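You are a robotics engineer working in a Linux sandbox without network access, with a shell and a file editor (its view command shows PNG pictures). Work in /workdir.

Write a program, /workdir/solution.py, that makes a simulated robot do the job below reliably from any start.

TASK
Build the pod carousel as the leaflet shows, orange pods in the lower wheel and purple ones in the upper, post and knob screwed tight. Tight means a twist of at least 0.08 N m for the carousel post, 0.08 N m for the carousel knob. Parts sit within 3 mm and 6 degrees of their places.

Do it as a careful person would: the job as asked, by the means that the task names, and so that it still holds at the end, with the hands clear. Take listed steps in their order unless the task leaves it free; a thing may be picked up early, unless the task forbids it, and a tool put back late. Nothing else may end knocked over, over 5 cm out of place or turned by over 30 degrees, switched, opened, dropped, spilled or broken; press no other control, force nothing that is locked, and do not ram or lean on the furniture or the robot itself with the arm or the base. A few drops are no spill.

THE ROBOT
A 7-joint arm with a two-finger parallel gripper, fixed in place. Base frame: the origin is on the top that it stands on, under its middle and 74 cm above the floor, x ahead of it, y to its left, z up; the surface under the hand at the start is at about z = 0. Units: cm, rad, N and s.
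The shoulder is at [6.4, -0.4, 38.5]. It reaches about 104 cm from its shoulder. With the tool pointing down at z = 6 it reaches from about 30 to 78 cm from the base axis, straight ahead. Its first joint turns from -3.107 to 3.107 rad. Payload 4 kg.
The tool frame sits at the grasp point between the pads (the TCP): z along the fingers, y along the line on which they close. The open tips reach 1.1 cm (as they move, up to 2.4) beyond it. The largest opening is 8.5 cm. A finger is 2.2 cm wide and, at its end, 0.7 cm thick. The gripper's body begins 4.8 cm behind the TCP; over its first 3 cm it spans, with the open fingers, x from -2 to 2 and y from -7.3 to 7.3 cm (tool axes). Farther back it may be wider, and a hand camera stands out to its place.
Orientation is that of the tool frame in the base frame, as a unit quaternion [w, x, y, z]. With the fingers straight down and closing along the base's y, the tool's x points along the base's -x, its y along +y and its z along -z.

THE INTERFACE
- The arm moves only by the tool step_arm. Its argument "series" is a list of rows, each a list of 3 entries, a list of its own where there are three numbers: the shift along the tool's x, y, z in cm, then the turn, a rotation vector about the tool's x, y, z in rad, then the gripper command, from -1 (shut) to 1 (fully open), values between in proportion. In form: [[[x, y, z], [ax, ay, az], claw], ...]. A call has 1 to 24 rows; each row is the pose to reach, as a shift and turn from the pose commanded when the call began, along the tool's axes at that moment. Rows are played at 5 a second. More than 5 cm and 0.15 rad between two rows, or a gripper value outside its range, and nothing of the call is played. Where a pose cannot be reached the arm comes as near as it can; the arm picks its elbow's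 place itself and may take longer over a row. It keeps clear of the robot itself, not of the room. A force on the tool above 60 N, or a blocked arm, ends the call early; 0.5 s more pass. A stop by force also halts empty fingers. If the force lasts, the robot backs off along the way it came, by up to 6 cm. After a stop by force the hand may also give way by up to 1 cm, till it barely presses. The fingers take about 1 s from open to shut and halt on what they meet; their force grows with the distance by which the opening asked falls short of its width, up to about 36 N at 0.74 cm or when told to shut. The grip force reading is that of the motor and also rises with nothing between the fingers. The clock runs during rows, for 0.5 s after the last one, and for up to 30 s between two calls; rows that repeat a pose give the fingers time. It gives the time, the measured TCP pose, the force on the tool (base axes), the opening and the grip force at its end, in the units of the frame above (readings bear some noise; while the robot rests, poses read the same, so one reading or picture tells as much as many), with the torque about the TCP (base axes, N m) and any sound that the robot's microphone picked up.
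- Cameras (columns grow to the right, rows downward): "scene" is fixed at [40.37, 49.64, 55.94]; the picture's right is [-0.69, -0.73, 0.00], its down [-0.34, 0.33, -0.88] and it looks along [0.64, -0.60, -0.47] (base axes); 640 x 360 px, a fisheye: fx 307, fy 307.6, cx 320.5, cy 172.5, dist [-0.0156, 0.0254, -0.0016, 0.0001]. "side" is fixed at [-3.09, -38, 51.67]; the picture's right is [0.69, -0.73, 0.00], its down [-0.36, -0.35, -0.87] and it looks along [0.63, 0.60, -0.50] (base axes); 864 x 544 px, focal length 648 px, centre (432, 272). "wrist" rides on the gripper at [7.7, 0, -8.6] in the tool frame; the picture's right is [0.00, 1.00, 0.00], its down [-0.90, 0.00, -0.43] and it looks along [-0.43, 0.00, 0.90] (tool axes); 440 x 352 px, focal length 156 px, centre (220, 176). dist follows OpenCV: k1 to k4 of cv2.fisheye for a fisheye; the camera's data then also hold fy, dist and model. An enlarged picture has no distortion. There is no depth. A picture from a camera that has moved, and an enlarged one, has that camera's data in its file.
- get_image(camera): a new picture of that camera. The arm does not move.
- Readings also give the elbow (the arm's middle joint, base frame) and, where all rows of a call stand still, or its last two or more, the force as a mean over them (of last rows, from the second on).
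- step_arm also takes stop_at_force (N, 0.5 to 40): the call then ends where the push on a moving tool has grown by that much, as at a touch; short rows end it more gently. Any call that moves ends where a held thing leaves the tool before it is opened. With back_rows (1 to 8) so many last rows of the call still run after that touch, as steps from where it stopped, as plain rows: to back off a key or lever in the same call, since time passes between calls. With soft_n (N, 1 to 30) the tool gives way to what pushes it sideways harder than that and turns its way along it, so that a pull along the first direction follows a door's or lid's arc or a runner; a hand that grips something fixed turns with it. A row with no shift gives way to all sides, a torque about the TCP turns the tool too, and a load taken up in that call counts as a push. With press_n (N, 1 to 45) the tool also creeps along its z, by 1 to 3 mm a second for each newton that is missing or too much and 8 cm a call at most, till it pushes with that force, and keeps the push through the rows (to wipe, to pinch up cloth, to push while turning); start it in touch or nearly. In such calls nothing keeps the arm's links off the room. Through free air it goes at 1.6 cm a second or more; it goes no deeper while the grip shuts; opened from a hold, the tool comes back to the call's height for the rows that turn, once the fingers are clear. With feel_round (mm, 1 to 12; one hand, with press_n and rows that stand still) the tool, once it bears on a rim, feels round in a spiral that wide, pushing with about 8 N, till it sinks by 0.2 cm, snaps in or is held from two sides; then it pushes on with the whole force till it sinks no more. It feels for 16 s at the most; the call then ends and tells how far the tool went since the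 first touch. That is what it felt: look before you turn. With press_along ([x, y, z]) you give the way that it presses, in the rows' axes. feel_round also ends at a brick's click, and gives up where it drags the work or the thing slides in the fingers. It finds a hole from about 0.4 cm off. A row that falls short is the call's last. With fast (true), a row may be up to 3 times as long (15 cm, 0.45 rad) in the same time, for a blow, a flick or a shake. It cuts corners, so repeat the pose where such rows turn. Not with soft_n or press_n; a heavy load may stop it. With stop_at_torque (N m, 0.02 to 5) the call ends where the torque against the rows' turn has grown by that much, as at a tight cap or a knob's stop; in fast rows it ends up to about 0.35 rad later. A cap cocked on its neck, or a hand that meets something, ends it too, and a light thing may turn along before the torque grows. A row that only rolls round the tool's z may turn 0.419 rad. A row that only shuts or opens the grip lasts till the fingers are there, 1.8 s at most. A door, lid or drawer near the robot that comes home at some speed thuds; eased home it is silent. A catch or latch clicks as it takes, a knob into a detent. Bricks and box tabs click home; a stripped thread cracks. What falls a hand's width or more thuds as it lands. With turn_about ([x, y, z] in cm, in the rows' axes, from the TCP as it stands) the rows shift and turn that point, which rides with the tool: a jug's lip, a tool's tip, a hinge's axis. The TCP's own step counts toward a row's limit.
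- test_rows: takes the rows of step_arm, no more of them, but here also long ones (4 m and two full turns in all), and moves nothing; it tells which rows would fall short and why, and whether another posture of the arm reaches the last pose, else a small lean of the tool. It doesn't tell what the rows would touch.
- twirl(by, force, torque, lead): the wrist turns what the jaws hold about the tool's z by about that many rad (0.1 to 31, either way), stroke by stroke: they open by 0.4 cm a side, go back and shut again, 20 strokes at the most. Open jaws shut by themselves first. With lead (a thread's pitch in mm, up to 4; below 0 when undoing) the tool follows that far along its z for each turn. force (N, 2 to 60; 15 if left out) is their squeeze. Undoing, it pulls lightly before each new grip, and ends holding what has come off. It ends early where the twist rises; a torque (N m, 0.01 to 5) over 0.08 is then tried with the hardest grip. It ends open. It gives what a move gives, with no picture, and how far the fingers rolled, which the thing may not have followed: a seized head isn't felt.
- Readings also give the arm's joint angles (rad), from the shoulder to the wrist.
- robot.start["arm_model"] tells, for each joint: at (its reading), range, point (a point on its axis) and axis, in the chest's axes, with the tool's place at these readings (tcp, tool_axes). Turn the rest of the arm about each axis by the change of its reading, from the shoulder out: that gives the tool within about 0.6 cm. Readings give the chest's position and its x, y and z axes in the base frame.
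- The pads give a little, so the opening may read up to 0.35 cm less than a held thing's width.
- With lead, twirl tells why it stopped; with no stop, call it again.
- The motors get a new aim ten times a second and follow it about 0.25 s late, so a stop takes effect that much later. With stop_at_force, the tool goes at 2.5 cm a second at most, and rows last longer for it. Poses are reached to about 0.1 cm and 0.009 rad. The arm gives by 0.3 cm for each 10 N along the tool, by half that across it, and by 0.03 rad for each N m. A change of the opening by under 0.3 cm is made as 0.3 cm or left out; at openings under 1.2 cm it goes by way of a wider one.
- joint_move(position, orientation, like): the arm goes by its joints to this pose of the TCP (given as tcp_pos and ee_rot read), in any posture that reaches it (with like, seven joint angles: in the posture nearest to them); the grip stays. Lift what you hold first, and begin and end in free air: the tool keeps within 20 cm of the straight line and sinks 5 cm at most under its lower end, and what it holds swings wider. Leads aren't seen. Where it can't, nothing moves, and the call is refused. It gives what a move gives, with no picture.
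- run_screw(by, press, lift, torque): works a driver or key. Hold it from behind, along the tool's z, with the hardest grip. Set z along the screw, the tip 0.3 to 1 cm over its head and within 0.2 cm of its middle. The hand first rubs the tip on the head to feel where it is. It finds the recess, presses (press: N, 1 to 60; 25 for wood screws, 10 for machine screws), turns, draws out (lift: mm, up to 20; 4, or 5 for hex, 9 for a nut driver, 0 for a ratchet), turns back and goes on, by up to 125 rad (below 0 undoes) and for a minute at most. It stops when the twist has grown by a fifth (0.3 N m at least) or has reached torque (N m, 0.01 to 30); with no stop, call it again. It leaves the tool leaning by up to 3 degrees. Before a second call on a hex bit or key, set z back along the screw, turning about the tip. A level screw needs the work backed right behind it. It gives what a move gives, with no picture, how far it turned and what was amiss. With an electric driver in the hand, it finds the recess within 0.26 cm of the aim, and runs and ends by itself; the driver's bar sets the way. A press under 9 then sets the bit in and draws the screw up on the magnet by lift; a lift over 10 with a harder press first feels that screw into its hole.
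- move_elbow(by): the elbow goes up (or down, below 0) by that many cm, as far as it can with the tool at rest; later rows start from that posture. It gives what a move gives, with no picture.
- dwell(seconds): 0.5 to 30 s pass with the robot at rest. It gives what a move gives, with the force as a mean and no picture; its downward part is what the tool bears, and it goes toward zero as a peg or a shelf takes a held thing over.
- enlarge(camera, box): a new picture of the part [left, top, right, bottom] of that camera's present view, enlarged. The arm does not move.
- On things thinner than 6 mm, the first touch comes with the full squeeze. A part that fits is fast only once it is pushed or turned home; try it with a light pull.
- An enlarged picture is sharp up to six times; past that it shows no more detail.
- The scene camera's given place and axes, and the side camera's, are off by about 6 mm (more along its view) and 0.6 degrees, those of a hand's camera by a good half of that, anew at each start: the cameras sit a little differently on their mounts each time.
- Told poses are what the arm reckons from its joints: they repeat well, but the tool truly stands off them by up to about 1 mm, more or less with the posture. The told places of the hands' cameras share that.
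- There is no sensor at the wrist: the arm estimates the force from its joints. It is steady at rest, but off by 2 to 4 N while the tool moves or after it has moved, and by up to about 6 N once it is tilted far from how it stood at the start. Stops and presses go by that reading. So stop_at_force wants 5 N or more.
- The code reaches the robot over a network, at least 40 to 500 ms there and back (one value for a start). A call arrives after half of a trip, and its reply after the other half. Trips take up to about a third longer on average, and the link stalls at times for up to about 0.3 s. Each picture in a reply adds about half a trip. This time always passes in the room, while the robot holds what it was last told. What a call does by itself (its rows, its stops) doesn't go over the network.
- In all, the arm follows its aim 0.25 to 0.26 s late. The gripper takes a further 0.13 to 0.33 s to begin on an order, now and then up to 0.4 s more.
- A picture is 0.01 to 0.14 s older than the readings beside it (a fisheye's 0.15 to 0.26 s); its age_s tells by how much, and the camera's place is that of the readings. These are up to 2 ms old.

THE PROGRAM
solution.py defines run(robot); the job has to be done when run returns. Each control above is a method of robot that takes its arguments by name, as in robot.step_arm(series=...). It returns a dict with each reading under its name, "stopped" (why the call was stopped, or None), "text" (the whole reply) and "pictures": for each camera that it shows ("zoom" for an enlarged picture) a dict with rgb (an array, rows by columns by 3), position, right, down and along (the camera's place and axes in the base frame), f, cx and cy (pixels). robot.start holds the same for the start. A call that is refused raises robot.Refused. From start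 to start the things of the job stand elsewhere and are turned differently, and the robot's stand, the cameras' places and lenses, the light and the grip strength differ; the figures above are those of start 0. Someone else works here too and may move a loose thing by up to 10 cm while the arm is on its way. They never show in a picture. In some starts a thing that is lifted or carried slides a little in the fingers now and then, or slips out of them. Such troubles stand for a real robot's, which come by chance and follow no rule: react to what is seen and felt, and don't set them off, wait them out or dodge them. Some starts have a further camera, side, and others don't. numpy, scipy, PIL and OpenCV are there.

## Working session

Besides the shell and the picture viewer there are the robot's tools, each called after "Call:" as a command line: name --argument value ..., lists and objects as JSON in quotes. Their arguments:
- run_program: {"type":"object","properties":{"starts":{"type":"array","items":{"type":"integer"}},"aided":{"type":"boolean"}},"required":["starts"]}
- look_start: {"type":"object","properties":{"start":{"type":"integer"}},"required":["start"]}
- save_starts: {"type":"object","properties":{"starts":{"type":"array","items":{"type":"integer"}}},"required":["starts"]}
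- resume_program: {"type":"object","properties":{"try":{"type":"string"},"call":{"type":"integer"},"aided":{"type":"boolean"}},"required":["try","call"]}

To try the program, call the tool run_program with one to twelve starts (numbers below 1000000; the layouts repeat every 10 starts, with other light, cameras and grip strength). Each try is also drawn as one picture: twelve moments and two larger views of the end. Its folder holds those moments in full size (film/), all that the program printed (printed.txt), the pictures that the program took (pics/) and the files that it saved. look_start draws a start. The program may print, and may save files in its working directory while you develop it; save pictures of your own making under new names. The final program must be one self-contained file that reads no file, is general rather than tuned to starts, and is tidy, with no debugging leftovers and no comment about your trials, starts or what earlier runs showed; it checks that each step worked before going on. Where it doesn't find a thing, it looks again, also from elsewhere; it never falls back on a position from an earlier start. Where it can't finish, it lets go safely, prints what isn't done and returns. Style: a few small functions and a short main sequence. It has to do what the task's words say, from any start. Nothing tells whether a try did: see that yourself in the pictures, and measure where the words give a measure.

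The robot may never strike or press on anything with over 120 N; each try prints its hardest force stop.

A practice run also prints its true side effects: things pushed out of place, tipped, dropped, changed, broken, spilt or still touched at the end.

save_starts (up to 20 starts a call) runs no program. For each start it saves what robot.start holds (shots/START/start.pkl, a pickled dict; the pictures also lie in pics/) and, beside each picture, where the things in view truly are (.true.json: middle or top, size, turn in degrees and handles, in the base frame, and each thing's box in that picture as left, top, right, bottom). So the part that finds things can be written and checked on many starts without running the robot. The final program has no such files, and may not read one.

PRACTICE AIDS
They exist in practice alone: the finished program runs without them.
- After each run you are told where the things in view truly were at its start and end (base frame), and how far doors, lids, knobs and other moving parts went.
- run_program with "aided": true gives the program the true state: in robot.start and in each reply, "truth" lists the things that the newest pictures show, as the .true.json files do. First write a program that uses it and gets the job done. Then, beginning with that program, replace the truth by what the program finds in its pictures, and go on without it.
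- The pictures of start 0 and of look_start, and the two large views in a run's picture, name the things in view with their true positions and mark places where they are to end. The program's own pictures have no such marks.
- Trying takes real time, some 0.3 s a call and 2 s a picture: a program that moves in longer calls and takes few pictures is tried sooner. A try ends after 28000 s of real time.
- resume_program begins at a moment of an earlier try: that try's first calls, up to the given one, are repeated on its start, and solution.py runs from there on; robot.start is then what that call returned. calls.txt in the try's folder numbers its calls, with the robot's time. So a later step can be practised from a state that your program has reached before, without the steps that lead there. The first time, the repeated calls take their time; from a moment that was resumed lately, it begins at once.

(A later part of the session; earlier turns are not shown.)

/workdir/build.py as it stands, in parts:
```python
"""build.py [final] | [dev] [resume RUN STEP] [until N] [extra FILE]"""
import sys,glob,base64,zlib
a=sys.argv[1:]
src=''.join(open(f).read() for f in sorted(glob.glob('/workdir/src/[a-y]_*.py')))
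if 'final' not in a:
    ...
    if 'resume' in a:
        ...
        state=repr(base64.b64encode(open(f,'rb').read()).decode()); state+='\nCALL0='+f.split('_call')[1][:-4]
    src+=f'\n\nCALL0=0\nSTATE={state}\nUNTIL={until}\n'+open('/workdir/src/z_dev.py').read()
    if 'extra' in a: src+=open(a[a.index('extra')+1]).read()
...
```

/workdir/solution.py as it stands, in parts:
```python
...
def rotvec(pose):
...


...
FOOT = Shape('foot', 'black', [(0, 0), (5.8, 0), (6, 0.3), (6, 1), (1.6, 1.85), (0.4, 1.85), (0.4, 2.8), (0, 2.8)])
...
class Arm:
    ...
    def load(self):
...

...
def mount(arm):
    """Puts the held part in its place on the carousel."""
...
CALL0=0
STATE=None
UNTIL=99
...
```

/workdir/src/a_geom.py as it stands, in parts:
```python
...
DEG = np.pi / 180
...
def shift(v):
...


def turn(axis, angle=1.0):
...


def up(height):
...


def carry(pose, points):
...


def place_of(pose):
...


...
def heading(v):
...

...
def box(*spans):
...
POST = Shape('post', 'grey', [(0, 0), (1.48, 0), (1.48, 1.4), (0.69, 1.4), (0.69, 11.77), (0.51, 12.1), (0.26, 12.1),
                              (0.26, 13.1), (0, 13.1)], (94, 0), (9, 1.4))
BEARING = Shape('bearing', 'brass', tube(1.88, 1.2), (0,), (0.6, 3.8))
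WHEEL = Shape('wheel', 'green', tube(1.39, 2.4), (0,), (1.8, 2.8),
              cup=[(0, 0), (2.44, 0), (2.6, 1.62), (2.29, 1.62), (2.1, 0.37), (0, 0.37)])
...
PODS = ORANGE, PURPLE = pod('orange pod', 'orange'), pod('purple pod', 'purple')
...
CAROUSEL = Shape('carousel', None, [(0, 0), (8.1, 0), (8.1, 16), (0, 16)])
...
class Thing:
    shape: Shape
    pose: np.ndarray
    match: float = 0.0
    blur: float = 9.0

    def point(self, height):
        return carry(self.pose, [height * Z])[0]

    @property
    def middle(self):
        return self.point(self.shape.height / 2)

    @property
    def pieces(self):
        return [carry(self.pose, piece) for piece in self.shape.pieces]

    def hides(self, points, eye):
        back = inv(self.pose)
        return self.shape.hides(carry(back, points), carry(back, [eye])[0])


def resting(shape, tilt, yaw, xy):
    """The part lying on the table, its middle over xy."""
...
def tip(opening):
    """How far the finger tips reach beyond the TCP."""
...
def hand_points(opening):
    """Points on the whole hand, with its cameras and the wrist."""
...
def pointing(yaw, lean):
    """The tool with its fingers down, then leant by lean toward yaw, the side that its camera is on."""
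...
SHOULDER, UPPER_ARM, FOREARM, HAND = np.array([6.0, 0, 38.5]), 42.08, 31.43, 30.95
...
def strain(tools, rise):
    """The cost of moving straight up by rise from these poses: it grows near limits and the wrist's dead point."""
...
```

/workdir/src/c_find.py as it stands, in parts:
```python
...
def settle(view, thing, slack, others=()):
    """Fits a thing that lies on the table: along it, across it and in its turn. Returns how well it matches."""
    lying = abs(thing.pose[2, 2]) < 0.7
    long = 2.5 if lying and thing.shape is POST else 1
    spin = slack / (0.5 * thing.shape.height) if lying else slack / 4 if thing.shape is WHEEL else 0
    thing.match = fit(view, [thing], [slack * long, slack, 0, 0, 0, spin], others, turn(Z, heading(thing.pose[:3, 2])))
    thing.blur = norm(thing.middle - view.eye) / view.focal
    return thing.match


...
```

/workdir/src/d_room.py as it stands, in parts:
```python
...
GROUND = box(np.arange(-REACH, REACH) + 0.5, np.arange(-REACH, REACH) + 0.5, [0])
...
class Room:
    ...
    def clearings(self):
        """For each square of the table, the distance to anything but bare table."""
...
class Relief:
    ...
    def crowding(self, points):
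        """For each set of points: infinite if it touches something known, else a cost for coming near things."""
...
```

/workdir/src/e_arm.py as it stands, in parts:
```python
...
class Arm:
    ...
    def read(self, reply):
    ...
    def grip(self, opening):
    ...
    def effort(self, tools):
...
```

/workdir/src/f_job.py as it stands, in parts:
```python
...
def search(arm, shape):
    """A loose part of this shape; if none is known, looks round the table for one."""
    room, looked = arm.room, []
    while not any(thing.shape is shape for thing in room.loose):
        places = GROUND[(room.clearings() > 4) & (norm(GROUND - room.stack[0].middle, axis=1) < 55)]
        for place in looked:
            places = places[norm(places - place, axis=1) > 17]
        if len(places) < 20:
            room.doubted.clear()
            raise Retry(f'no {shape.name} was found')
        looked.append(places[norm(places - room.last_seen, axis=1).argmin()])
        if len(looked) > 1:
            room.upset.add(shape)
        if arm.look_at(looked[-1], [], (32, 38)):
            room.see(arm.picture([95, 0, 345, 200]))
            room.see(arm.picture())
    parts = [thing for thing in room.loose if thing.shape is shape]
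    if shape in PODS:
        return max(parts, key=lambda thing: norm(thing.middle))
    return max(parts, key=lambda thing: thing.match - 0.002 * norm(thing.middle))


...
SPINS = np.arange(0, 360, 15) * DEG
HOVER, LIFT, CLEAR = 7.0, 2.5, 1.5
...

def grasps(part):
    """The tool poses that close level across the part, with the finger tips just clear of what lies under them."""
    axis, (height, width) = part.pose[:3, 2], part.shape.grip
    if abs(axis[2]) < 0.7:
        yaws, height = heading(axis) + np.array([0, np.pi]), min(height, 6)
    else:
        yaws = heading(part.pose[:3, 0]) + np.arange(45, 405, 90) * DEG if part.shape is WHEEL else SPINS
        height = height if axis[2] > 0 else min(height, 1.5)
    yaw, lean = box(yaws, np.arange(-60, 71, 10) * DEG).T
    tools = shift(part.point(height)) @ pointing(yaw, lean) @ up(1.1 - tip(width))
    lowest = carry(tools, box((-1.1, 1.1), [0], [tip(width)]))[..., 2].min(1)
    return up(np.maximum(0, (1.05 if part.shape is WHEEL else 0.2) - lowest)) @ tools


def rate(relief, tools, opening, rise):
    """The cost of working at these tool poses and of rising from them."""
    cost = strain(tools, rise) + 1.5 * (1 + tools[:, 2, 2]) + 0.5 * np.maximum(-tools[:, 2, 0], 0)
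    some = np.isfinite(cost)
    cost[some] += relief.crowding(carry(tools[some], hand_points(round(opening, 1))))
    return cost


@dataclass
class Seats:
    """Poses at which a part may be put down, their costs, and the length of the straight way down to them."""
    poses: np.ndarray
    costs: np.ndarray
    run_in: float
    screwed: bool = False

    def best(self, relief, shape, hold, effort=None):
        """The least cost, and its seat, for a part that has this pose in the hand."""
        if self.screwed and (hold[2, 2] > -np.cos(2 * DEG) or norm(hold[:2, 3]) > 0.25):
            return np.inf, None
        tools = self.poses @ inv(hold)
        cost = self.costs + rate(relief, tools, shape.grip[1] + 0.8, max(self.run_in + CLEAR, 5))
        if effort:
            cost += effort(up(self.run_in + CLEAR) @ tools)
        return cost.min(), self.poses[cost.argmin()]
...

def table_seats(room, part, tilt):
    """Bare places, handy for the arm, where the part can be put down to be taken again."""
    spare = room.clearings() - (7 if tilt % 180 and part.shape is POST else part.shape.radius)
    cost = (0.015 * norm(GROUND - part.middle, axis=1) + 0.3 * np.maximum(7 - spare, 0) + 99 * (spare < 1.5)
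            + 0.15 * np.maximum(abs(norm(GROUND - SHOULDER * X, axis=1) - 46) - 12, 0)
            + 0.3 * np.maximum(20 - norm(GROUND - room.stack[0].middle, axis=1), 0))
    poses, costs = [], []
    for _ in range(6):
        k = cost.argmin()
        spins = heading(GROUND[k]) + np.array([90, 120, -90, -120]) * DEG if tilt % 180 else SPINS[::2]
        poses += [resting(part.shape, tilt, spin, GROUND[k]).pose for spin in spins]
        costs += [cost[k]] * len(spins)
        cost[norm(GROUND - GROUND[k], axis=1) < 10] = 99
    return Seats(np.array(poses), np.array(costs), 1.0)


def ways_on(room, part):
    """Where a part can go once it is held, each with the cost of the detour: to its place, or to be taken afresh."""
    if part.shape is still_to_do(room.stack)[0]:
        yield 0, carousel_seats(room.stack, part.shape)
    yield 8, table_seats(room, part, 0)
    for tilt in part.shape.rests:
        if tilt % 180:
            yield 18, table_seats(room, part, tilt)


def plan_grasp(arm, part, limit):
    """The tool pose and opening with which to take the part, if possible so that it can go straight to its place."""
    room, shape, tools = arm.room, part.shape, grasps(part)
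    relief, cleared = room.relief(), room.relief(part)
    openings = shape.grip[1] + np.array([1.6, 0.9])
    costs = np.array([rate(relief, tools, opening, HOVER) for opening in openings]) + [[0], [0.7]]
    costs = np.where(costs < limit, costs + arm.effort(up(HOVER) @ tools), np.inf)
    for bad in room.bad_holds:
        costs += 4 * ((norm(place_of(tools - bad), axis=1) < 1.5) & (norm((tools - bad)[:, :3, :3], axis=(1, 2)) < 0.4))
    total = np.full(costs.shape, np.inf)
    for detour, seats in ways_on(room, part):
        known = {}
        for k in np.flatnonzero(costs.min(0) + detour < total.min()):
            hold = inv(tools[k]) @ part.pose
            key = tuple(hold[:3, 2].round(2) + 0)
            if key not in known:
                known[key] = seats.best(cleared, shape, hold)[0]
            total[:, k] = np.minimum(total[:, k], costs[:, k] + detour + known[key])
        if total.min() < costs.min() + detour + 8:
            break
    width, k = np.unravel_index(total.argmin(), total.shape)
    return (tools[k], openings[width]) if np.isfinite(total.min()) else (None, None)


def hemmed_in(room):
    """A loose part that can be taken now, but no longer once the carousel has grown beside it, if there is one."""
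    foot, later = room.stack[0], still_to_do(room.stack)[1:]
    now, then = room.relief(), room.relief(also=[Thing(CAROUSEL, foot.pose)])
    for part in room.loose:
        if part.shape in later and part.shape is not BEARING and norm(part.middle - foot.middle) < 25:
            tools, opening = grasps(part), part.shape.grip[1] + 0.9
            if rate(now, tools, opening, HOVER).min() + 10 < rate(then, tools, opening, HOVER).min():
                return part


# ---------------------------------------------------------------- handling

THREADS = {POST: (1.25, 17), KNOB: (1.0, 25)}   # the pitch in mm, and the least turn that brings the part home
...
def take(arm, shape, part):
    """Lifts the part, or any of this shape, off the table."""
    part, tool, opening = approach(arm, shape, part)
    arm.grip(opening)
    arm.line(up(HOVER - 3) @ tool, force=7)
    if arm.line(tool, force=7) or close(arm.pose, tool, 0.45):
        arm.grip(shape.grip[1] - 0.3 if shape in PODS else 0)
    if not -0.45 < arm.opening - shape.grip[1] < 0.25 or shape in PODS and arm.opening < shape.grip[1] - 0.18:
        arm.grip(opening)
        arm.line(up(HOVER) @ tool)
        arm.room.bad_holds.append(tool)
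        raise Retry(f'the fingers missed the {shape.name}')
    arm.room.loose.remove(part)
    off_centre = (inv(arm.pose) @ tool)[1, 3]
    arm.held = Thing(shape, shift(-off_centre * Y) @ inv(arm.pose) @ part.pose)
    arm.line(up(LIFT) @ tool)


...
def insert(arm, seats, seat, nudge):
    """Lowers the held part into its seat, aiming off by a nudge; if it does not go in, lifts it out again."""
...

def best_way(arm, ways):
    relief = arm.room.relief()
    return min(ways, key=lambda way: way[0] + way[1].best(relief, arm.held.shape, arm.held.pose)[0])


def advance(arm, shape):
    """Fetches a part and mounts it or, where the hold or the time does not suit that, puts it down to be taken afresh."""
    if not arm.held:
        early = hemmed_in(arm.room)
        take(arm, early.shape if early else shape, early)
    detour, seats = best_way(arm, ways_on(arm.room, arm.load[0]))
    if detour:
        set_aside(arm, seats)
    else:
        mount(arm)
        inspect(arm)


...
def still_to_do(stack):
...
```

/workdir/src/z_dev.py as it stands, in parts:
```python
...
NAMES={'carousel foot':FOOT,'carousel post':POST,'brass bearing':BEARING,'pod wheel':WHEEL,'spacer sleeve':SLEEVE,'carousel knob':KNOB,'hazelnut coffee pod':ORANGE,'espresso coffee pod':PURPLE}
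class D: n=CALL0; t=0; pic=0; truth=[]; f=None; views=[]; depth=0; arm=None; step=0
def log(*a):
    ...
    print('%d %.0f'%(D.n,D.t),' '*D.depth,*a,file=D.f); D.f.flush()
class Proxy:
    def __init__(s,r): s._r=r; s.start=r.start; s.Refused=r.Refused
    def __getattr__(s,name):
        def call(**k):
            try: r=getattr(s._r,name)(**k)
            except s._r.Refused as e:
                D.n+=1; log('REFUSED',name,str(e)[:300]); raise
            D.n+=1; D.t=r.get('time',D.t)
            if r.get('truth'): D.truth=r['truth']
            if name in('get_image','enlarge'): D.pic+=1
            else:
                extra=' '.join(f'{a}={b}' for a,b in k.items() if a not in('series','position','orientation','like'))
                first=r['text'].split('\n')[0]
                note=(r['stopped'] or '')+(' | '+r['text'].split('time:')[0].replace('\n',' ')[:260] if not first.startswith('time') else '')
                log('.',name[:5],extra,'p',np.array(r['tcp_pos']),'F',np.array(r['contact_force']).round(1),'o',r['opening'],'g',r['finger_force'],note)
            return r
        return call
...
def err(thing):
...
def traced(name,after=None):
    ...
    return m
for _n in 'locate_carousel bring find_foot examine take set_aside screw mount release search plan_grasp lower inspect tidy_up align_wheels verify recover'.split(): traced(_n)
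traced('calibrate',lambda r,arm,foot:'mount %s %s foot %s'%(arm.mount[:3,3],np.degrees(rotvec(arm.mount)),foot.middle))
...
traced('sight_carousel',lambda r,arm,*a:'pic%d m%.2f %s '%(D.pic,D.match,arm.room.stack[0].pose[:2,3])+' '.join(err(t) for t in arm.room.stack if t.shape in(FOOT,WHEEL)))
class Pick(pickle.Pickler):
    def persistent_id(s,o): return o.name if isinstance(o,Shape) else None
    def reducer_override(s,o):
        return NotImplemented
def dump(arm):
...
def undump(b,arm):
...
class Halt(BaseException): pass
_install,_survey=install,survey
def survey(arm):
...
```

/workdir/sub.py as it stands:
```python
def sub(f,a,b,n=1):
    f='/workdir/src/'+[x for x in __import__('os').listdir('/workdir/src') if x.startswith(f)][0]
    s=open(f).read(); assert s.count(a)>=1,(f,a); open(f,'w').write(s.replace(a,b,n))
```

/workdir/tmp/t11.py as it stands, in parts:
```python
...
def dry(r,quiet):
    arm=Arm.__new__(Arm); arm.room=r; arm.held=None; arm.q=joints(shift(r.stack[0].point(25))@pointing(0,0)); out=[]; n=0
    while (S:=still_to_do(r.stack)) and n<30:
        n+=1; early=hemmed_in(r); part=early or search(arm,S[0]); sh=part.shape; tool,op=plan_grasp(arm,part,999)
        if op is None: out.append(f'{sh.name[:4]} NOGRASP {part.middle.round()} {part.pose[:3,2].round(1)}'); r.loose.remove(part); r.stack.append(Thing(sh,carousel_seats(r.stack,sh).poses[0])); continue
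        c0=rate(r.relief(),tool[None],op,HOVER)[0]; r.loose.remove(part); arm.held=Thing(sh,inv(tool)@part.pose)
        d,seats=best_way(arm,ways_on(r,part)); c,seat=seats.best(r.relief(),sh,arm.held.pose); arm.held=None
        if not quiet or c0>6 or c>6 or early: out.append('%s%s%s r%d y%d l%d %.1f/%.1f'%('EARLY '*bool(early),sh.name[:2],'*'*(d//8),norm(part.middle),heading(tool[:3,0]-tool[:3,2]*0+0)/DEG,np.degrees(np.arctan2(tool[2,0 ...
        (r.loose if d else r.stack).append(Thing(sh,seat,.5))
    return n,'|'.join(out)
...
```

```bash
cd /workdir; python - <<'E'
from sub import sub
s=open('src/f_job.py').read()
a=s.index('def grasps(part):'); b=s.index('@dataclass\nclass Seats')
s=s[:a]+'''def grasps(part):
    """The tool poses that close across the part, with the finger tips just clear of what lies under them."""
    axis, (height, width) = part.pose[:3, 2], part.shape.grip
    if part.lying:
        yaws, rolls = heading(axis) + np.array([0, np.pi]), np.arange(-24, 25, 12) * DEG
        heights = (3.5, 6, 9) if part.shape is POST else [height]
    else:
        yaws, rolls = heading(part.pose[:3, 0]) + np.arange(45, 405, 90) * DEG if part.shape is WHEEL else SPINS, [0]
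        heights = [height if axis[2] > 0 else min(height, 1.5)]
    yaw, roll, lean, height = box(yaws, rolls, np.arange(-60, 71, 10) * DEG, heights).T
    tools = shift(place_of(part.pose @ up(height))) @ turn(Z, yaw) @ turn(X, roll) @ pointing(0, lean) @ up(1.1 - tip(width))
    lowest = carry(tools, box((-1.1, 1.1), (-width / 2 - 1.15, width / 2 + 1.15), [tip(width)]))[..., 2].min(1)
    rise = np.maximum(0, (1.05 if part.shape is WHEEL else 0.2) - lowest)
    return (up(rise) @ tools)[rise < 1.1 * (np.cos(lean) + abs(np.sin(lean))) - 0.3]


def hold_of(tool, part):
    """The part's pose in the hand. A lying part counts as rolled about its axis until it is square to the fingers."""
    hold = inv(tool) @ part.pose
    return hold @ turn(Z, -np.arctan(hold[1, 0] / hold[1, 1])) if part.lying else hold


def rate(relief, tools, opening, rise):
    """The cost of working at these tool poses and of rising from them."""
    cost = strain(tools, rise) + 1.5 * (1 + tools[:, 2, 2]) + 0.5 * np.maximum(-tools[:, 2, 0], 0) + 10 * abs(tools[:, 2, 1])
    some = np.isfinite(cost)
    cost[some] += relief.crowding(carry(tools[some], hand_points(round(opening, 1))))
    return cost


def awkwardness(relief, part, slant=np.pi):
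    """The least cost of taking a part with the hand at most so far off its axis."""
    tools = grasps(part)
    tools = tools[tools[:, :3, 2] @ part.pose[:3, 2] <= -np.cos(slant)]
    return rate(relief, tools, part.shape.grip[1] + 0.9, HOVER).min()


'''+s[b:]
a=s.index('def table_seats('); b=s.index('def ways_on(')
s=s[:a]+'''def table_seats(room, part, tilt):
    """Bare places where the part can be put down, with the cost of taking it up again in a better hold."""
    shape, foot = part.shape, room.stack[0]
    relief = room.relief(part, [Thing(CAROUSEL, foot.pose)])
    spare = room.clearings() - (7 if tilt and shape is POST else shape.radius)
    cost = (0.015 * norm(GROUND - part.middle, axis=1) + 0.3 * np.maximum(7 - spare, 0) + 99 * (spare < 1.5)
            + 0.15 * np.maximum(abs(norm(GROUND - SHOULDER * X, axis=1) - 53) - 7, 0)
            + 0.3 * np.maximum(20 - norm(GROUND - foot.middle, axis=1), 0))
    poses, costs = [], []
    for _ in range(7):
        k = cost.argmin()
        for yaw in heading(GROUND[k]) + np.array([90, 130, -90, -130] if tilt else [0]) * DEG:
            seat = resting(shape, tilt, yaw, GROUND[k])
            spins = [0] if tilt else SPINS[::2]
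            poses += list(seat.pose @ turn(Z, spins))
            costs += len(spins) * [cost[k] + awkwardness(relief, seat, (2 if shape in THREADS and not tilt else 63) * DEG)]
        cost[norm(GROUND - GROUND[k], axis=1) < 9] = 99
    return Seats(np.array(poses), np.array(costs), 1.0)


'''+s[b:]
a=s.index('def hemmed_in('); b=s.index('# ---------------------------------------------------------------- handling')
s=s[:a]+'''def in_the_way(room):
    """A part to move before its time, if any: one that the carousel will hem in, or one that hems in the next part."""
    foot, (due, *later) = room.stack[0], still_to_do(room.stack)
    now, then = room.relief(), room.relief(also=[Thing(CAROUSEL, foot.pose)])
    for part in room.loose:
        if part.shape in later and part.shape is not BEARING and norm(part.middle - foot.middle) < 25:
            if awkwardness(now, part) + 10 < awkwardness(then, part):
                return part
    parts = [part for part in room.loose if part.shape is due]
    if not any(np.isfinite(awkwardness(now, part)) for part in parts):
        for part, other in product(parts, room.loose):
            if other is not part and np.isfinite(awkwardness(now, other) + awkwardness(room.relief(other), part)):
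                return other


'''+s[b:]
open('src/f_job.py','w').write(s)
sub('f',"early = hemmed_in(arm.room)","early = in_the_way(arm.room)")
sub('f',"""            hold = inv(tools[k]) @ part.pose
            key = tuple(hold[:3, 2].round(2) + 0)
""","""            hold = hold_of(tools[k], part)
            key = tuple(hold[:3, 2:].round(1).ravel() + 0)
""")
sub('f',"costs + arm.effort(up(HOVER) @ tools), np.inf)","costs + arm.effort(up(HOVER) @ tools) + 0.1 * norm(place_of(tools) - part.middle, axis=1),\n                     np.inf)")
sub('f',"shift(-off_centre * Y) @ inv(arm.pose) @ part.pose)","shift(-off_centre * Y) @ hold_of(arm.pose, part))")
sub('f',"off_centre = (inv(arm.pose) @ tool)[1, 3]","off_centre = carry(inv(arm.pose), [part.point(1.8 if shape is WHEEL else 3)])[0, 1]")
sub('f',"off_centre = carry(inv(arm.pose), [part.point(1.8 if shape is WHEEL else 3)])[0, 1]\n    arm.held = Thing(shape, shift(-off_centre * Y) @ hold_of(arm.pose, part))","arm.held = Thing(shape, hold_of(arm.pose, part))\n    arm.held.pose = shift(-arm.held.middle * Y) @ arm.held.pose")
sub('f','''def best_way(arm, ways):
    relief = arm.room.relief()
    return min(ways, key=lambda way: way[0] + way[1].best(relief, arm.held.shape, arm.held.pose)[0])
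''','''def best_way(arm, ways):
    """The cheapest of the ways on for the held part."""
    relief, options = arm.room.relief(), []
    for detour, seats in ways:
        options.append((detour + seats.best(relief, arm.held.shape, arm.held.pose)[0], detour, seats))
        if options[-1][0] < detour + 8:
            break
    return min(options, key=lambda option: option[:2])[1:]
''')
sub('f','''    parts = [thing for thing in room.loose if thing.shape is shape]
    if shape in PODS:
        return max(parts, key=lambda thing: norm(thing.middle))
    return max(parts, key=lambda thing: thing.match - 0.002 * norm(thing.middle))
''','''    relief, parts = room.relief(), [thing for thing in room.loose if thing.shape is shape]
    return max(parts, key=lambda part: part.match + (0.02 if shape in PODS else -0.002) * norm(part.middle)
               - 9 * np.isinf(awkwardness(relief, part)))
''')
sub('a','''    @property
    def pieces(self):
''','''    @property
    def lying(self):
        return abs(self.pose[2, 2]) < 0.7

    @property
    def pieces(self):
''')
sub('c','''    lying = abs(thing.pose[2, 2]) < 0.7
    long = 2.5 if lying and thing.shape is POST else 1
    spin = slack / (0.5 * thing.shape.height) if lying else''','''    long = 2.5 if thing.lying and thing.shape is POST else 1
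    spin = slack / (0.5 * thing.shape.height) if thing.lying else''')
E
sed -i 's/hemmed_in/in_the_way/; s/Thing(sh,inv(tool)@part.pose)/Thing(sh,hold_of(tool,part))/; s/ l%d %.1f/ l%d ro%d %.1f/; s/.round(),c0,c))/.round(),np.degrees(tool[2,1]),c0,c))/' tmp/t11.py
export OMP_NUM_THREADS=1; time python tmp/t11.py 21 22 24 25 26 27 29; (python tmp/t11.py {1,2,3}{21,22,24,25,26,27,29} > tmp/o1 & python tmp/t11.py {4,5,6}{21,22,24,25,26,27,29} > tmp/o2; wait); cat tmp/o1 tmp/o2 | grep -v " 1[678] $"
```

```text
21 16 
22 16 
24 16 
25 18 
26 16 be r89 y-30 l40 ro0 19.2/0.4
27 16 EARLY kn* r51 y9 l-10 ro0 0.6/1.8
29 17 po* r24 y142 l-10 ro-23 7.3/2.2
124 17 po* r25 y-141 l-50 ro0 9.5/0.9
224 17 EARLY kn** r25 y27 l-30 ro0 2.9/1.1
326 16 po* r33 y174 l-20 ro-23 10.4/2.0
425 15 po* r24 y10 l-20 ro-23 6.5/1.8|knob NOGRASP [ 23. -87.   1.] [1.  0.1 0.2]
429 16 kn* r32 y122 l0 ro-23 7.0/2.4
524 16 EARLY kn* r26 y-36 l60 ro11 6.3/1.2
525 16 po* r24 y106 l-10 ro23 7.6/2.6|kn* r86 y15 l-20 ro23 6.9/2.2
526 16 po* r26 y163 l-40 ro-23 7.2/1.5
529 16 po* r22 y-149 l-20 ro23 7.3/2.1|kn* r28 y146 l-10 ro23 7.0/2.2
624 17 kn* r29 y-72 l-50 ro-11 7.1/1.1
real	1m5.206s
user	0m56.304s
sys	0m8.823s
```

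```bash
cd /workdir; python - <<'E'
from sub import sub
sub('f',"+ 10 * abs(tools[:, 2, 1])","+ 25 * abs(tools[:, 2, 1])")
s=open('src/z_dev.py').read()
s=s.replace("""            if r.get('truth'): D.truth=r['truth']
""","""            if r.get('truth'): D.truth=r['truth']; moved(D.truth)
""")
s=s.replace("""                log('.',name[:5]""","""                if name=='twirl': note+=' rolled %s '%r.get('fingers rolled')+' '.join(l for l in r['text'].split('\\n') if l.startswith(('torque','strokes','sound')))
                elif 'sound' in r['text'] or 'left the' in r['text']: note+=' ## '+' '.join(l for l in r['text'].split('\\n') if 'sound' in l or 'left the' in l)
                log('.',name[:5]""")
s=s.replace("class Proxy:","""def moved(T):
    for t in T:
        c=[k for k in D.known if k['name']==t['name']]
        k=min(c,key=lambda k:norm(np.subtract(k['centre'],t['centre']))) if c else None
        d=norm(np.subtract(k['centre'],t['centre'])) if k else 99
        if d>0.45 and t['centre'][2]<2.3 or d>.25 and 'foot' in t['name']:
            log('TRUTH',t['name'],t['centre'],'tilt',t.get('tilt'),'nearest known',k and k['centre']); D.known.insert(0,t)
            if k and len(c)==1 and 'pod' not in t['name']: D.known.remove(k)
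class Proxy:""").replace("class D: n=CALL0;","class D: known=[]; n=CALL0;")
a=s.index("for _n in 'locate_carousel"); b=s.index("class Pick")
s=s[:a]+'''for _n in 'bring find_foot examine take set_aside screw mount release search plan_grasp lower inspect insert in_the_way stand_clear align_wheels recover'.split(): traced(_n)
traced('calibrate',lambda r,arm,foot:'mount %s %s datum %.2f foot %s'%(arm.mount[:3,3],np.degrees(rotvec(arm.mount)),arm.datum[2,3],err(foot)))
traced('survey',lambda r,arm:'; '.join(map(show,arm.room.loose))+' leaflet %s'%[p[:2,3] for p in arm.room.leaflets])
traced('confirm',lambda r,*a:'pic%d m%.2f '%(D.pic,D.match)+(err(r) if r else ''))
traced('check_hold',lambda r,arm,*a:'pic%d m%.2f hold %s axis %s '%(D.pic,D.match,arm.held.middle,arm.held.pose[:3,2])+err(arm.load[0]))
for _n in('carousel_in_place','locate_carousel'): traced(_n,lambda r,arm,*a:'pic%d m%.2f %s '%(D.pic,D.match,arm.room.stack[0].pose[:2,3])+' '.join(err(t) for t in arm.room.stack if t.shape in(FOOT,WHEEL)))
_shows=shows
def shows(view,part,*a):
    r=_shows(view,part,*a); log('shows',part.shape.name,'%.2f'%r,err(part)); return r
'''+s[b:]
a=s.index("_install,_survey=")
s=s[:a]+'''_advance,_build=advance,build
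def build(arm):
    D.arm=arm
    if STATE: undump(base64.b64decode(STATE),arm)
    _build(arm)
def advance(arm,shape,*a):
    if D.step!=len(arm.room.stack) and not arm.held:
        D.step=len(arm.room.stack); open('state_%d_call%d.bin'%(D.step,D.n),'wb').write(dump(arm))
    if D.step>UNTIL: raise Halt
    log('======== advance',D.step,shape.name,'cpu %.0f'%time.process_time())
    return _advance(arm,shape,*a)
_print=print
def print(*a,**k):
    if not k: log('PRINT',*a)
    _print(*a,**k)
_run=run
def run(robot):
    D.known=list(robot.start.get('truth',[])); P=Proxy(robot)
    try: _run(P)
    except Halt: pass
    except Exception: print(traceback.format_exc()[-1500:])
    print('calls',D.n,'pics',D.pic,'time',D.t,'cpu %.0f'%time.process_time())
    pickle.dump(D.views,open('views.pkl','wb'))
'''
open('src/z_dev.py','w').write(s)
E
python build.py dev until 2; python -m pyflakes solution.py 2>/dev/null | head
```

```text
(no output)
```

Call:
run_program --starts '[36]' --aided true

```text
start 36: the program ran to its end; ended at 632 s after 280 calls; force stops 3, the hardest at 69 N; side effects: none; picture: runs/011_start36/film.png
truly, at the start (base frame, cm): carousel foot middle [52.3, 11.2, 1.4], turned -129.0 degrees; brass bearing middle [89.4, 12.0, 0.6], turned 97.0 degrees; spacer sleeve middle [30.4, 11.5, 2.2], turned 61.0 degrees; pod wheel middle [67.2, 11.3, 1.2], turned -90.0 degrees; hazelnut coffee pod middle [48.6, 45.6, 2.2], turned 2.0 degrees; hazelnut coffee pod middle [86.5, 30.8, 2.2], turned 171.0 degrees; hazelnut coffee pod middle [56.9, 25.9, 2.2], turned -92.0 degrees; hazelnut coffee pod middle [63.0, 47.8, 2.2], turned 79.0 degrees; pod wheel middle [50.9, -5.0, 1.2], turned -90.0 degrees; espresso coffee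 pod middle [34.1, 17.7, 2.2], turned -88.0 degrees; espresso coffee pod middle [27.4, -17.1, 2.2], turned -117.0 degrees; espresso coffee pod middle [38.5, -19.9, 2.2], turned -148.0 degrees; espresso coffee pod middle [34.8, -11.8, 2.2], turned 160.0 degrees; carousel post middle [31.9, -1.0, 1.1], turned 57.0 degrees; carousel knob middle [43.0, 27.8, 1.5], turned 22.0 degrees; carousel leaflet middle [73.6, -9.6, 13.3], turned -136.0 degrees
truly, at the end (base frame, cm): carousel foot middle [52.3, 11.1, 1.4], turned -131.0 degrees; brass bearing middle [52.4, 11.0, 3.8], turned 159.0 degrees; spacer sleeve middle [30.4, 11.5, 2.2], turned 61.0 degrees; pod wheel middle [67.2, 11.3, 1.2], turned -90.0 degrees; hazelnut coffee pod middle [48.6, 45.6, 2.2], turned 2.0 degrees; hazelnut coffee pod middle [86.5, 30.8, 2.2], turned 171.0 degrees; hazelnut coffee pod middle [56.9, 25.9, 2.2], turned -92.0 degrees; hazelnut coffee pod middle [63.0, 47.8, 2.2], turned 79.0 degrees; pod wheel middle [50.9, -5.0, 1.2], turned -90.0 degrees; espresso coffee pod middle [34.1, 17.7, 2.2], turned -88.0 degrees; espresso coffee pod middle [27.4, -17.1, 2.2], turned -117.0 degrees; espresso coffee pod middle [38.5, -19.9, 2.2], turned -148.0 degrees; espresso coffee pod middle [34.8, -11.8, 2.2], turned 160.0 degrees; carousel post middle [52.3, 11.1, 8.4], turned 157.0 degrees; carousel knob middle [43.0, 27.8, 1.5], turned 22.0 degrees; carousel leaflet middle [72.4, -12.9, 13.3], turned -135.0 degrees
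Trying again: the arm was stopped on its way
Trying again: the arm was stopped on its way
Trying again: the arm was stopped on its way
Trying again: the post left the fingers
Trying again: the arm fell short
Trying again: the fingers missed the bearing
Trying again: the fingers missed the bearing
Trying again: the fingers missed the bearing
Trying again: the fingers missed the bearing
Trying again: the fingers missed the bearing
Trying again: the fingers missed the bearing
calls 280 pics 88 time 632.1 cpu 42
```

```bash
cd /workdir; grep -a -n "PRINT" runs/011_start36/trace.txt | cut -c1-100; awk 'NR>=20 && NR<=135' runs/011_start36/trace.txt | cut -c1-230 | sed 's/  */ /g'
```

```text
97:84 192  PRINT Trying again: the arm was stopped on its way
107:85 194  PRINT Trying again: the arm was stopped on its way
117:86 196  PRINT Trying again: the arm was stopped on its way
143:97 217  PRINT Trying again: the post left the fingers
223:136 379  PRINT Trying again: the arm fell short
259:153 401  PRINT Trying again: the fingers missed the bearing
294:169 429  PRINT Trying again: the fingers missed the bearing
329:185 455  PRINT Trying again: the fingers missed the bearing
364:201 483  PRINT Trying again: the fingers missed the bearing
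399:217 509  PRINT Trying again: the fingers missed the bearing
434:233 538  PRINT Trying again: the fingers missed the bearing
518:280 632  PRINT calls 280 pics 88 time 632.1 cpu 42
22 65 . step_ p [52.34 11.43 38.02] F [-0.9 -0.1 -0.3] o 8.53 g 0.0 
25 67 . step_ p [52.26 11.44 47.99] F [-0.5 -0.4 0.1] o 8.53 g 0.1 
26 72 . joint p [52.36 11.45 48.01] F [-0.4 -0.1 1.1] o 8.53 g 0.0 
27 73 . step_ p [52.29 11.51 38.03] F [0.5 0. 0.2] o 8.53 g 0.0 
30 75 . step_ p [52.29 11.47 48.04] F [-0.1 0.1 0.6] o 8.53 g 0.1 
31 80 . joint p [52.33 11.5 48.02] F [ 0. -1.3 0.3] o 8.53 g 0.0 
32 81 . step_ p [52.37 11.49 38. ] F [-0.3 0.4 0.4] o 8.53 g 0.1 
35 83 . step_ p [52.3 11.48 48.05] F [0.3 0. 0.8] o 8.53 g 0.0 
36 88 . joint p [52.36 11.43 47.97] F [-1.1 -0.2 0.2] o 8.53 g 0.0 
37 89 . step_ p [52.34 11.44 38.04] F [1.1 0.3 2.1] o 8.53 g 0.1 
40 91 . step_ p [52.32 11.42 47.99] F [-0.1 -0.5 -0.8] o 8.53 g 0.0 
41 95 . joint p [52.34 11.46 47.96] F [ 0.2 -0.4 1. ] o 8.53 g 0.1 
42 97 . step_ p [52.35 11.45 38.03] F [-0.7 0.5 0.2] o 8.53 g 0.0 
44 97 calibrate <foot [52.34 11.45 0.83] m0.49>
45 105 . joint p [58.8 7.28 33.83] F [-0.2 -0.6 1.4] o 8.53 g 0.0 
47 108 . joint p [52.34 11.48 14.8 ] F [ 0.7 -0.3 0.1] o 8.53 g 0.0 
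49 111 . joint p [42.49 5.66 15.84] F [-0.8 1. 0.4] o 8.53 g 0.1 
51 114 . joint p [42.98 8.98 16.71] F [ 0.2 -0.2 0.9] o 8.53 g 0.0 
52 117 . joint p [46.38 6.03 18.04] F [ 1. -0.7 0.8] o 8.53 g 0.1 
54 122 . joint p [43.1 11.8 17.83] F [0.2 0.2 0.6] o 8.53 g 0.0 
55 126 . joint p [42.56 9.3 17.83] F [-0.3 -0.3 0.9] o 8.53 g 0.1 
57 130 . joint p [51.59 12.06 13.83] F [0.6 0.6 0.9] o 8.53 g 0.2 
59 133 . joint p [42.02 16.38 15.79] F [-1.1 0.3 -0.3] o 8.53 g 0.1 
61 136 . joint p [49.03 18.95 14.03] F [-0.7 -0.3 1. ] o 8.53 g 0.0 
62 138 . joint p [55.12 20.03 13.11] F [-0.2 1.6 1.1] o 8.53 g 0.0 
63 138 = calibrate None mount [-0.02 -0.05 -0.56] [-0.08 -0.11 -0.57] datum 0.00 foot err[ 0.04 -0.06 0. ] tilt 0/0
63 138 = survey None <wheel [50.93 -4.98 1.2 ] m0.49>; <wheel [67.17 11.21 1.2 ] m0.48>; <purple pod [34.13 17.6 2.21] m0.66>; <orange pod [56.94 26.07 2.21] m0.59>; <knob [43.07 27.63 1.49] m0.57>; <sleeve [30.41 11.42 2.
63 138 ======== advance 1 post cpu 17
63 138 in_the_way
63 138 take post None
63 138 search post
63 138 = search <post [32.05 -1.07 1.12] m0.43> 
63 138 plan_grasp <post [32.05 -1.07 1.12] m0.43> 6
63 138 = plan_grasp ([30.7 -3.02 2.87] yaw55 lean-30, 3.00) 
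64 150 . joint p [46.23 6.1 10. ] F [-0.5 1.6 0.6] o 8.53 g 0.0 
65 155 TRUTH thumb nut [11.3, -18.4, 0.7] tilt 0 nearest known None
65 155 . joint p [30.68 -2.99 9.85] F [0.1 0.4 0.2] o 8.53 g 0.0 
66 157 . step_ p [30.69 -2.98 9.84] F [0.1 0.4 0.2] o 2.96 g 0.0 
66 157 confirm <post [32.05 -1.07 1.12] m0.43>
67 157 TRUTH thumb nut [15.6, -22.6, 0.7] tilt 0 nearest known [11.3, -18.4, 0.7]
68 157 = confirm <post [32.04 -1.02 1.12] m0.39> pic25 m0.39 err[ 0.14 -0.02 0.02] tilt 94/94
68 157 plan_grasp <post [32.04 -1.02 1.12] m0.39> 6
68 157 = plan_grasp ([30.69 -2.97 2.87] yaw55 lean-30, 3.00) 
69 160 . step_ stop_at_force=7 p [30.68 -2.96 6.87] F [0.9 0.5 1.3] o 2.96 g 0.1 
70 162 . step_ stop_at_force=7 p [30.63 -2.99 2.87] F [0.4 0.2 0.2] o 2.96 g 0.0 
71 164 . step_ p [30.64 -2.99 2.9 ] F [0.5 0.1 0.5] o 1.41 g 39.3 
72 165 . step_ p [30.78 -2.95 5.39] F [ 0.1 0.9 -0.4] o 1.41 g 38.5 
72 165 set_aside
72 165 bring
73 167 . step_ p [30.67 -2.96 28.05] F [ 0. 1.5 -0.2] o 1.41 g 38.7 
74 170 . joint p [43.5 4.28 19.15] F [ 0.3 -0.6 -0.3] o 1.41 g 38.8 
75 173 . joint p [ 56.12 -10.32 20.46] F [-0.6 2.4 -0.8] o 1.41 g 38.6 
76 176 TRUTH nylon bush [20.1, -27.2, 0.5] tilt 0 nearest known None
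76 176 . joint p [ 45.87 -36.03 28.03] F [ 0.4 3. -1.2] o 1.41 g 39.3 
77 178 . step_ p [ 45.9 -36.02 6.44] F [-0.2 2.7 -1.4] o 1.41 g 38.7 
77 178 = bring ([ 46.5 -37.5 0. ] yaw111 lean180, False) 
77 178 check_hold
78 178 = check_hold None pic26 m0.30 hold [ 2.98 -0. 0.34] axis [ 0.9 0. -0.44] err[-0.01 -0.03 0.07] tilt 0/1
78 178 bring
78 178 = bring ([ 46.5 -37.5 0. ] yaw111 lean180, True) 
78 178 lower [ 46.5 -37.5 0. ] yaw111 lean180 -1.00 7
79 181 . step_ stop_at_force=7 p [ 45.95 -36.04 4.7 ] F [-0.5 2.4 -1.4] o 1.41 g 38.8 
80 183 . step_ stop_at_force=6 p [ 45.92 -36.04 4.1 ] F [-0.5 3.2 0. ] o 1.41 g 38.3 stopped in row 8: the force on the tool changed by as much as was asked; the commanded pose now lies on the row's line, as far along as th
80 183 = lower 0.09 
80 183 release 7.00
81 185 . step_ p [ 45.92 -36.04 4.09] F [-0.3 3. -0.2] o 2.21 g 0.1 
82 186 . step_ p [ 45.89 -36.01 11.15] F [0. 2.6 0.7] o 2.21 g 0.0 
82 186 ======== advance 1 post cpu 19
82 186 in_the_way
82 186 take post None
82 186 search post
82 186 = search <post [ 46.5 -37.5 6.55] m0.50> 
82 186 plan_grasp <post [ 46.5 -37.5 6.55] m0.50> 6
82 186 = plan_grasp ([ 46.5 -37.5 10.35] yaw-105 lean0, 3.00) 
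83 190 . step_ p [ 46. -36.06 46.03] F [-0.4 2.2 -0.3] o 2.21 g 0.2 
84 192 . joint p [ 62.6 -32.72 50.36] F [-4.9 6. -1.7] o 2.31 g 0.4 the force on the tool passed its limit at 63 N (the readings are from after the stop); the commanded pose is now the measured one
84 192 !! take Retry the arm was stopped on its way
84 192 PRINT Trying again: the arm was stopped on its way
84 192 ======== advance 1 post cpu 19
84 192 in_the_way
84 192 take post None
84 192 search post
84 192 = search <post [ 46.5 -37.5 6.55] m0.50> 
84 192 plan_grasp <post [ 46.5 -37.5 6.55] m0.50> 6
84 192 = plan_grasp ([ 46.5 -37.5 10.35] yaw29 lean0, 3.00) 
85 194 . joint p [ 62.82 -32.45 50.18] F [-3.5 6.1 -1.2] o 2.04 g 0.0 the force on the tool passed its limit at 69 N (the readings are from after the stop); the commanded pose is now the measured one
85 194 !! take Retry the arm was stopped on its way
85 194 PRINT Trying again: the arm was stopped on its way
85 194 ======== advance 1 post cpu 20
85 194 in_the_way
85 194 take post None
85 194 search post
85 194 = search <post [ 46.5 -37.5 6.55] m0.50> 
85 194 plan_grasp <post [ 46.5 -37.5 6.55] m0.50> 6
85 194 = plan_grasp ([ 46.5 -37.5 10.35] yaw29 lean0, 3.00) 
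86 196 . joint p [ 64.94 -30.05 50.92] F [-1.7 2.9 -1.3] o 2.16 g 0.1 the force on the tool passed its limit at 61 N (the readings are from after the stop); the commanded pose is now the measured one
86 196 !! take Retry the arm was stopped on its way
86 196 PRINT Trying again: the arm was stopped on its way
86 196 ======== advance 1 post cpu 20
86 196 in_the_way
86 196 take post None
86 196 search post
86 196 = search <post [ 46.5 -37.5 6.55] m0.50> 
86 196 plan_grasp <post [ 46.5 -37.5 6.55] m0.50> 6
86 196 = plan_grasp ([ 46.5 -37.5 10.35] yaw29 lean0, 3.00) 
87 200 . joint p [ 63.31 -28.96 47.69] F [0.2 1. 0.9] o 2.16 g 0.2 
88 203 . joint p [ 46.49 -37.53 47.98] F [-0.5 -0.8 0.5] o 2.16 g 0.1 
89 206 TRUTH mill bridge [18.7, -42.1, 0.5] tilt 0 nearest known None
89 206 . step_ p [ 46.49 -37.51 17.33] F [0.4 0.5 1.2] o 2.16 g 0.2 
90 207 . step_ p [ 46.46 -37.49 17.31] F [0.3 0.6 1. ] o 2.96 g 0.0 
90 207 confirm <post [ 46.5 -37.5 6.55] m0.50>
92 207 = confirm <post [ 46.46 -37.53 6.55] m0.48> pic28 m0.48 err[ 0.06 -0.03 0.05] tilt 0/0
92 207 plan_grasp <post [ 46.46 -37.53 6.55] m0.48> 6
92 207 = plan_grasp ([ 46.46 -37.53 10.35] yaw29 lean0, 3.00) 
93 210 . step_ stop_at_force=7 p [ 46.48 -37.5 14.33] F [1. 0. 0.8] o 2.96 g 0.0 
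94 213 . step_ stop_at_force=7 p [ 46.45 -37.53 10.32] F [-0.4 -0.2 0.6] o 2.96 g 0.1 
```

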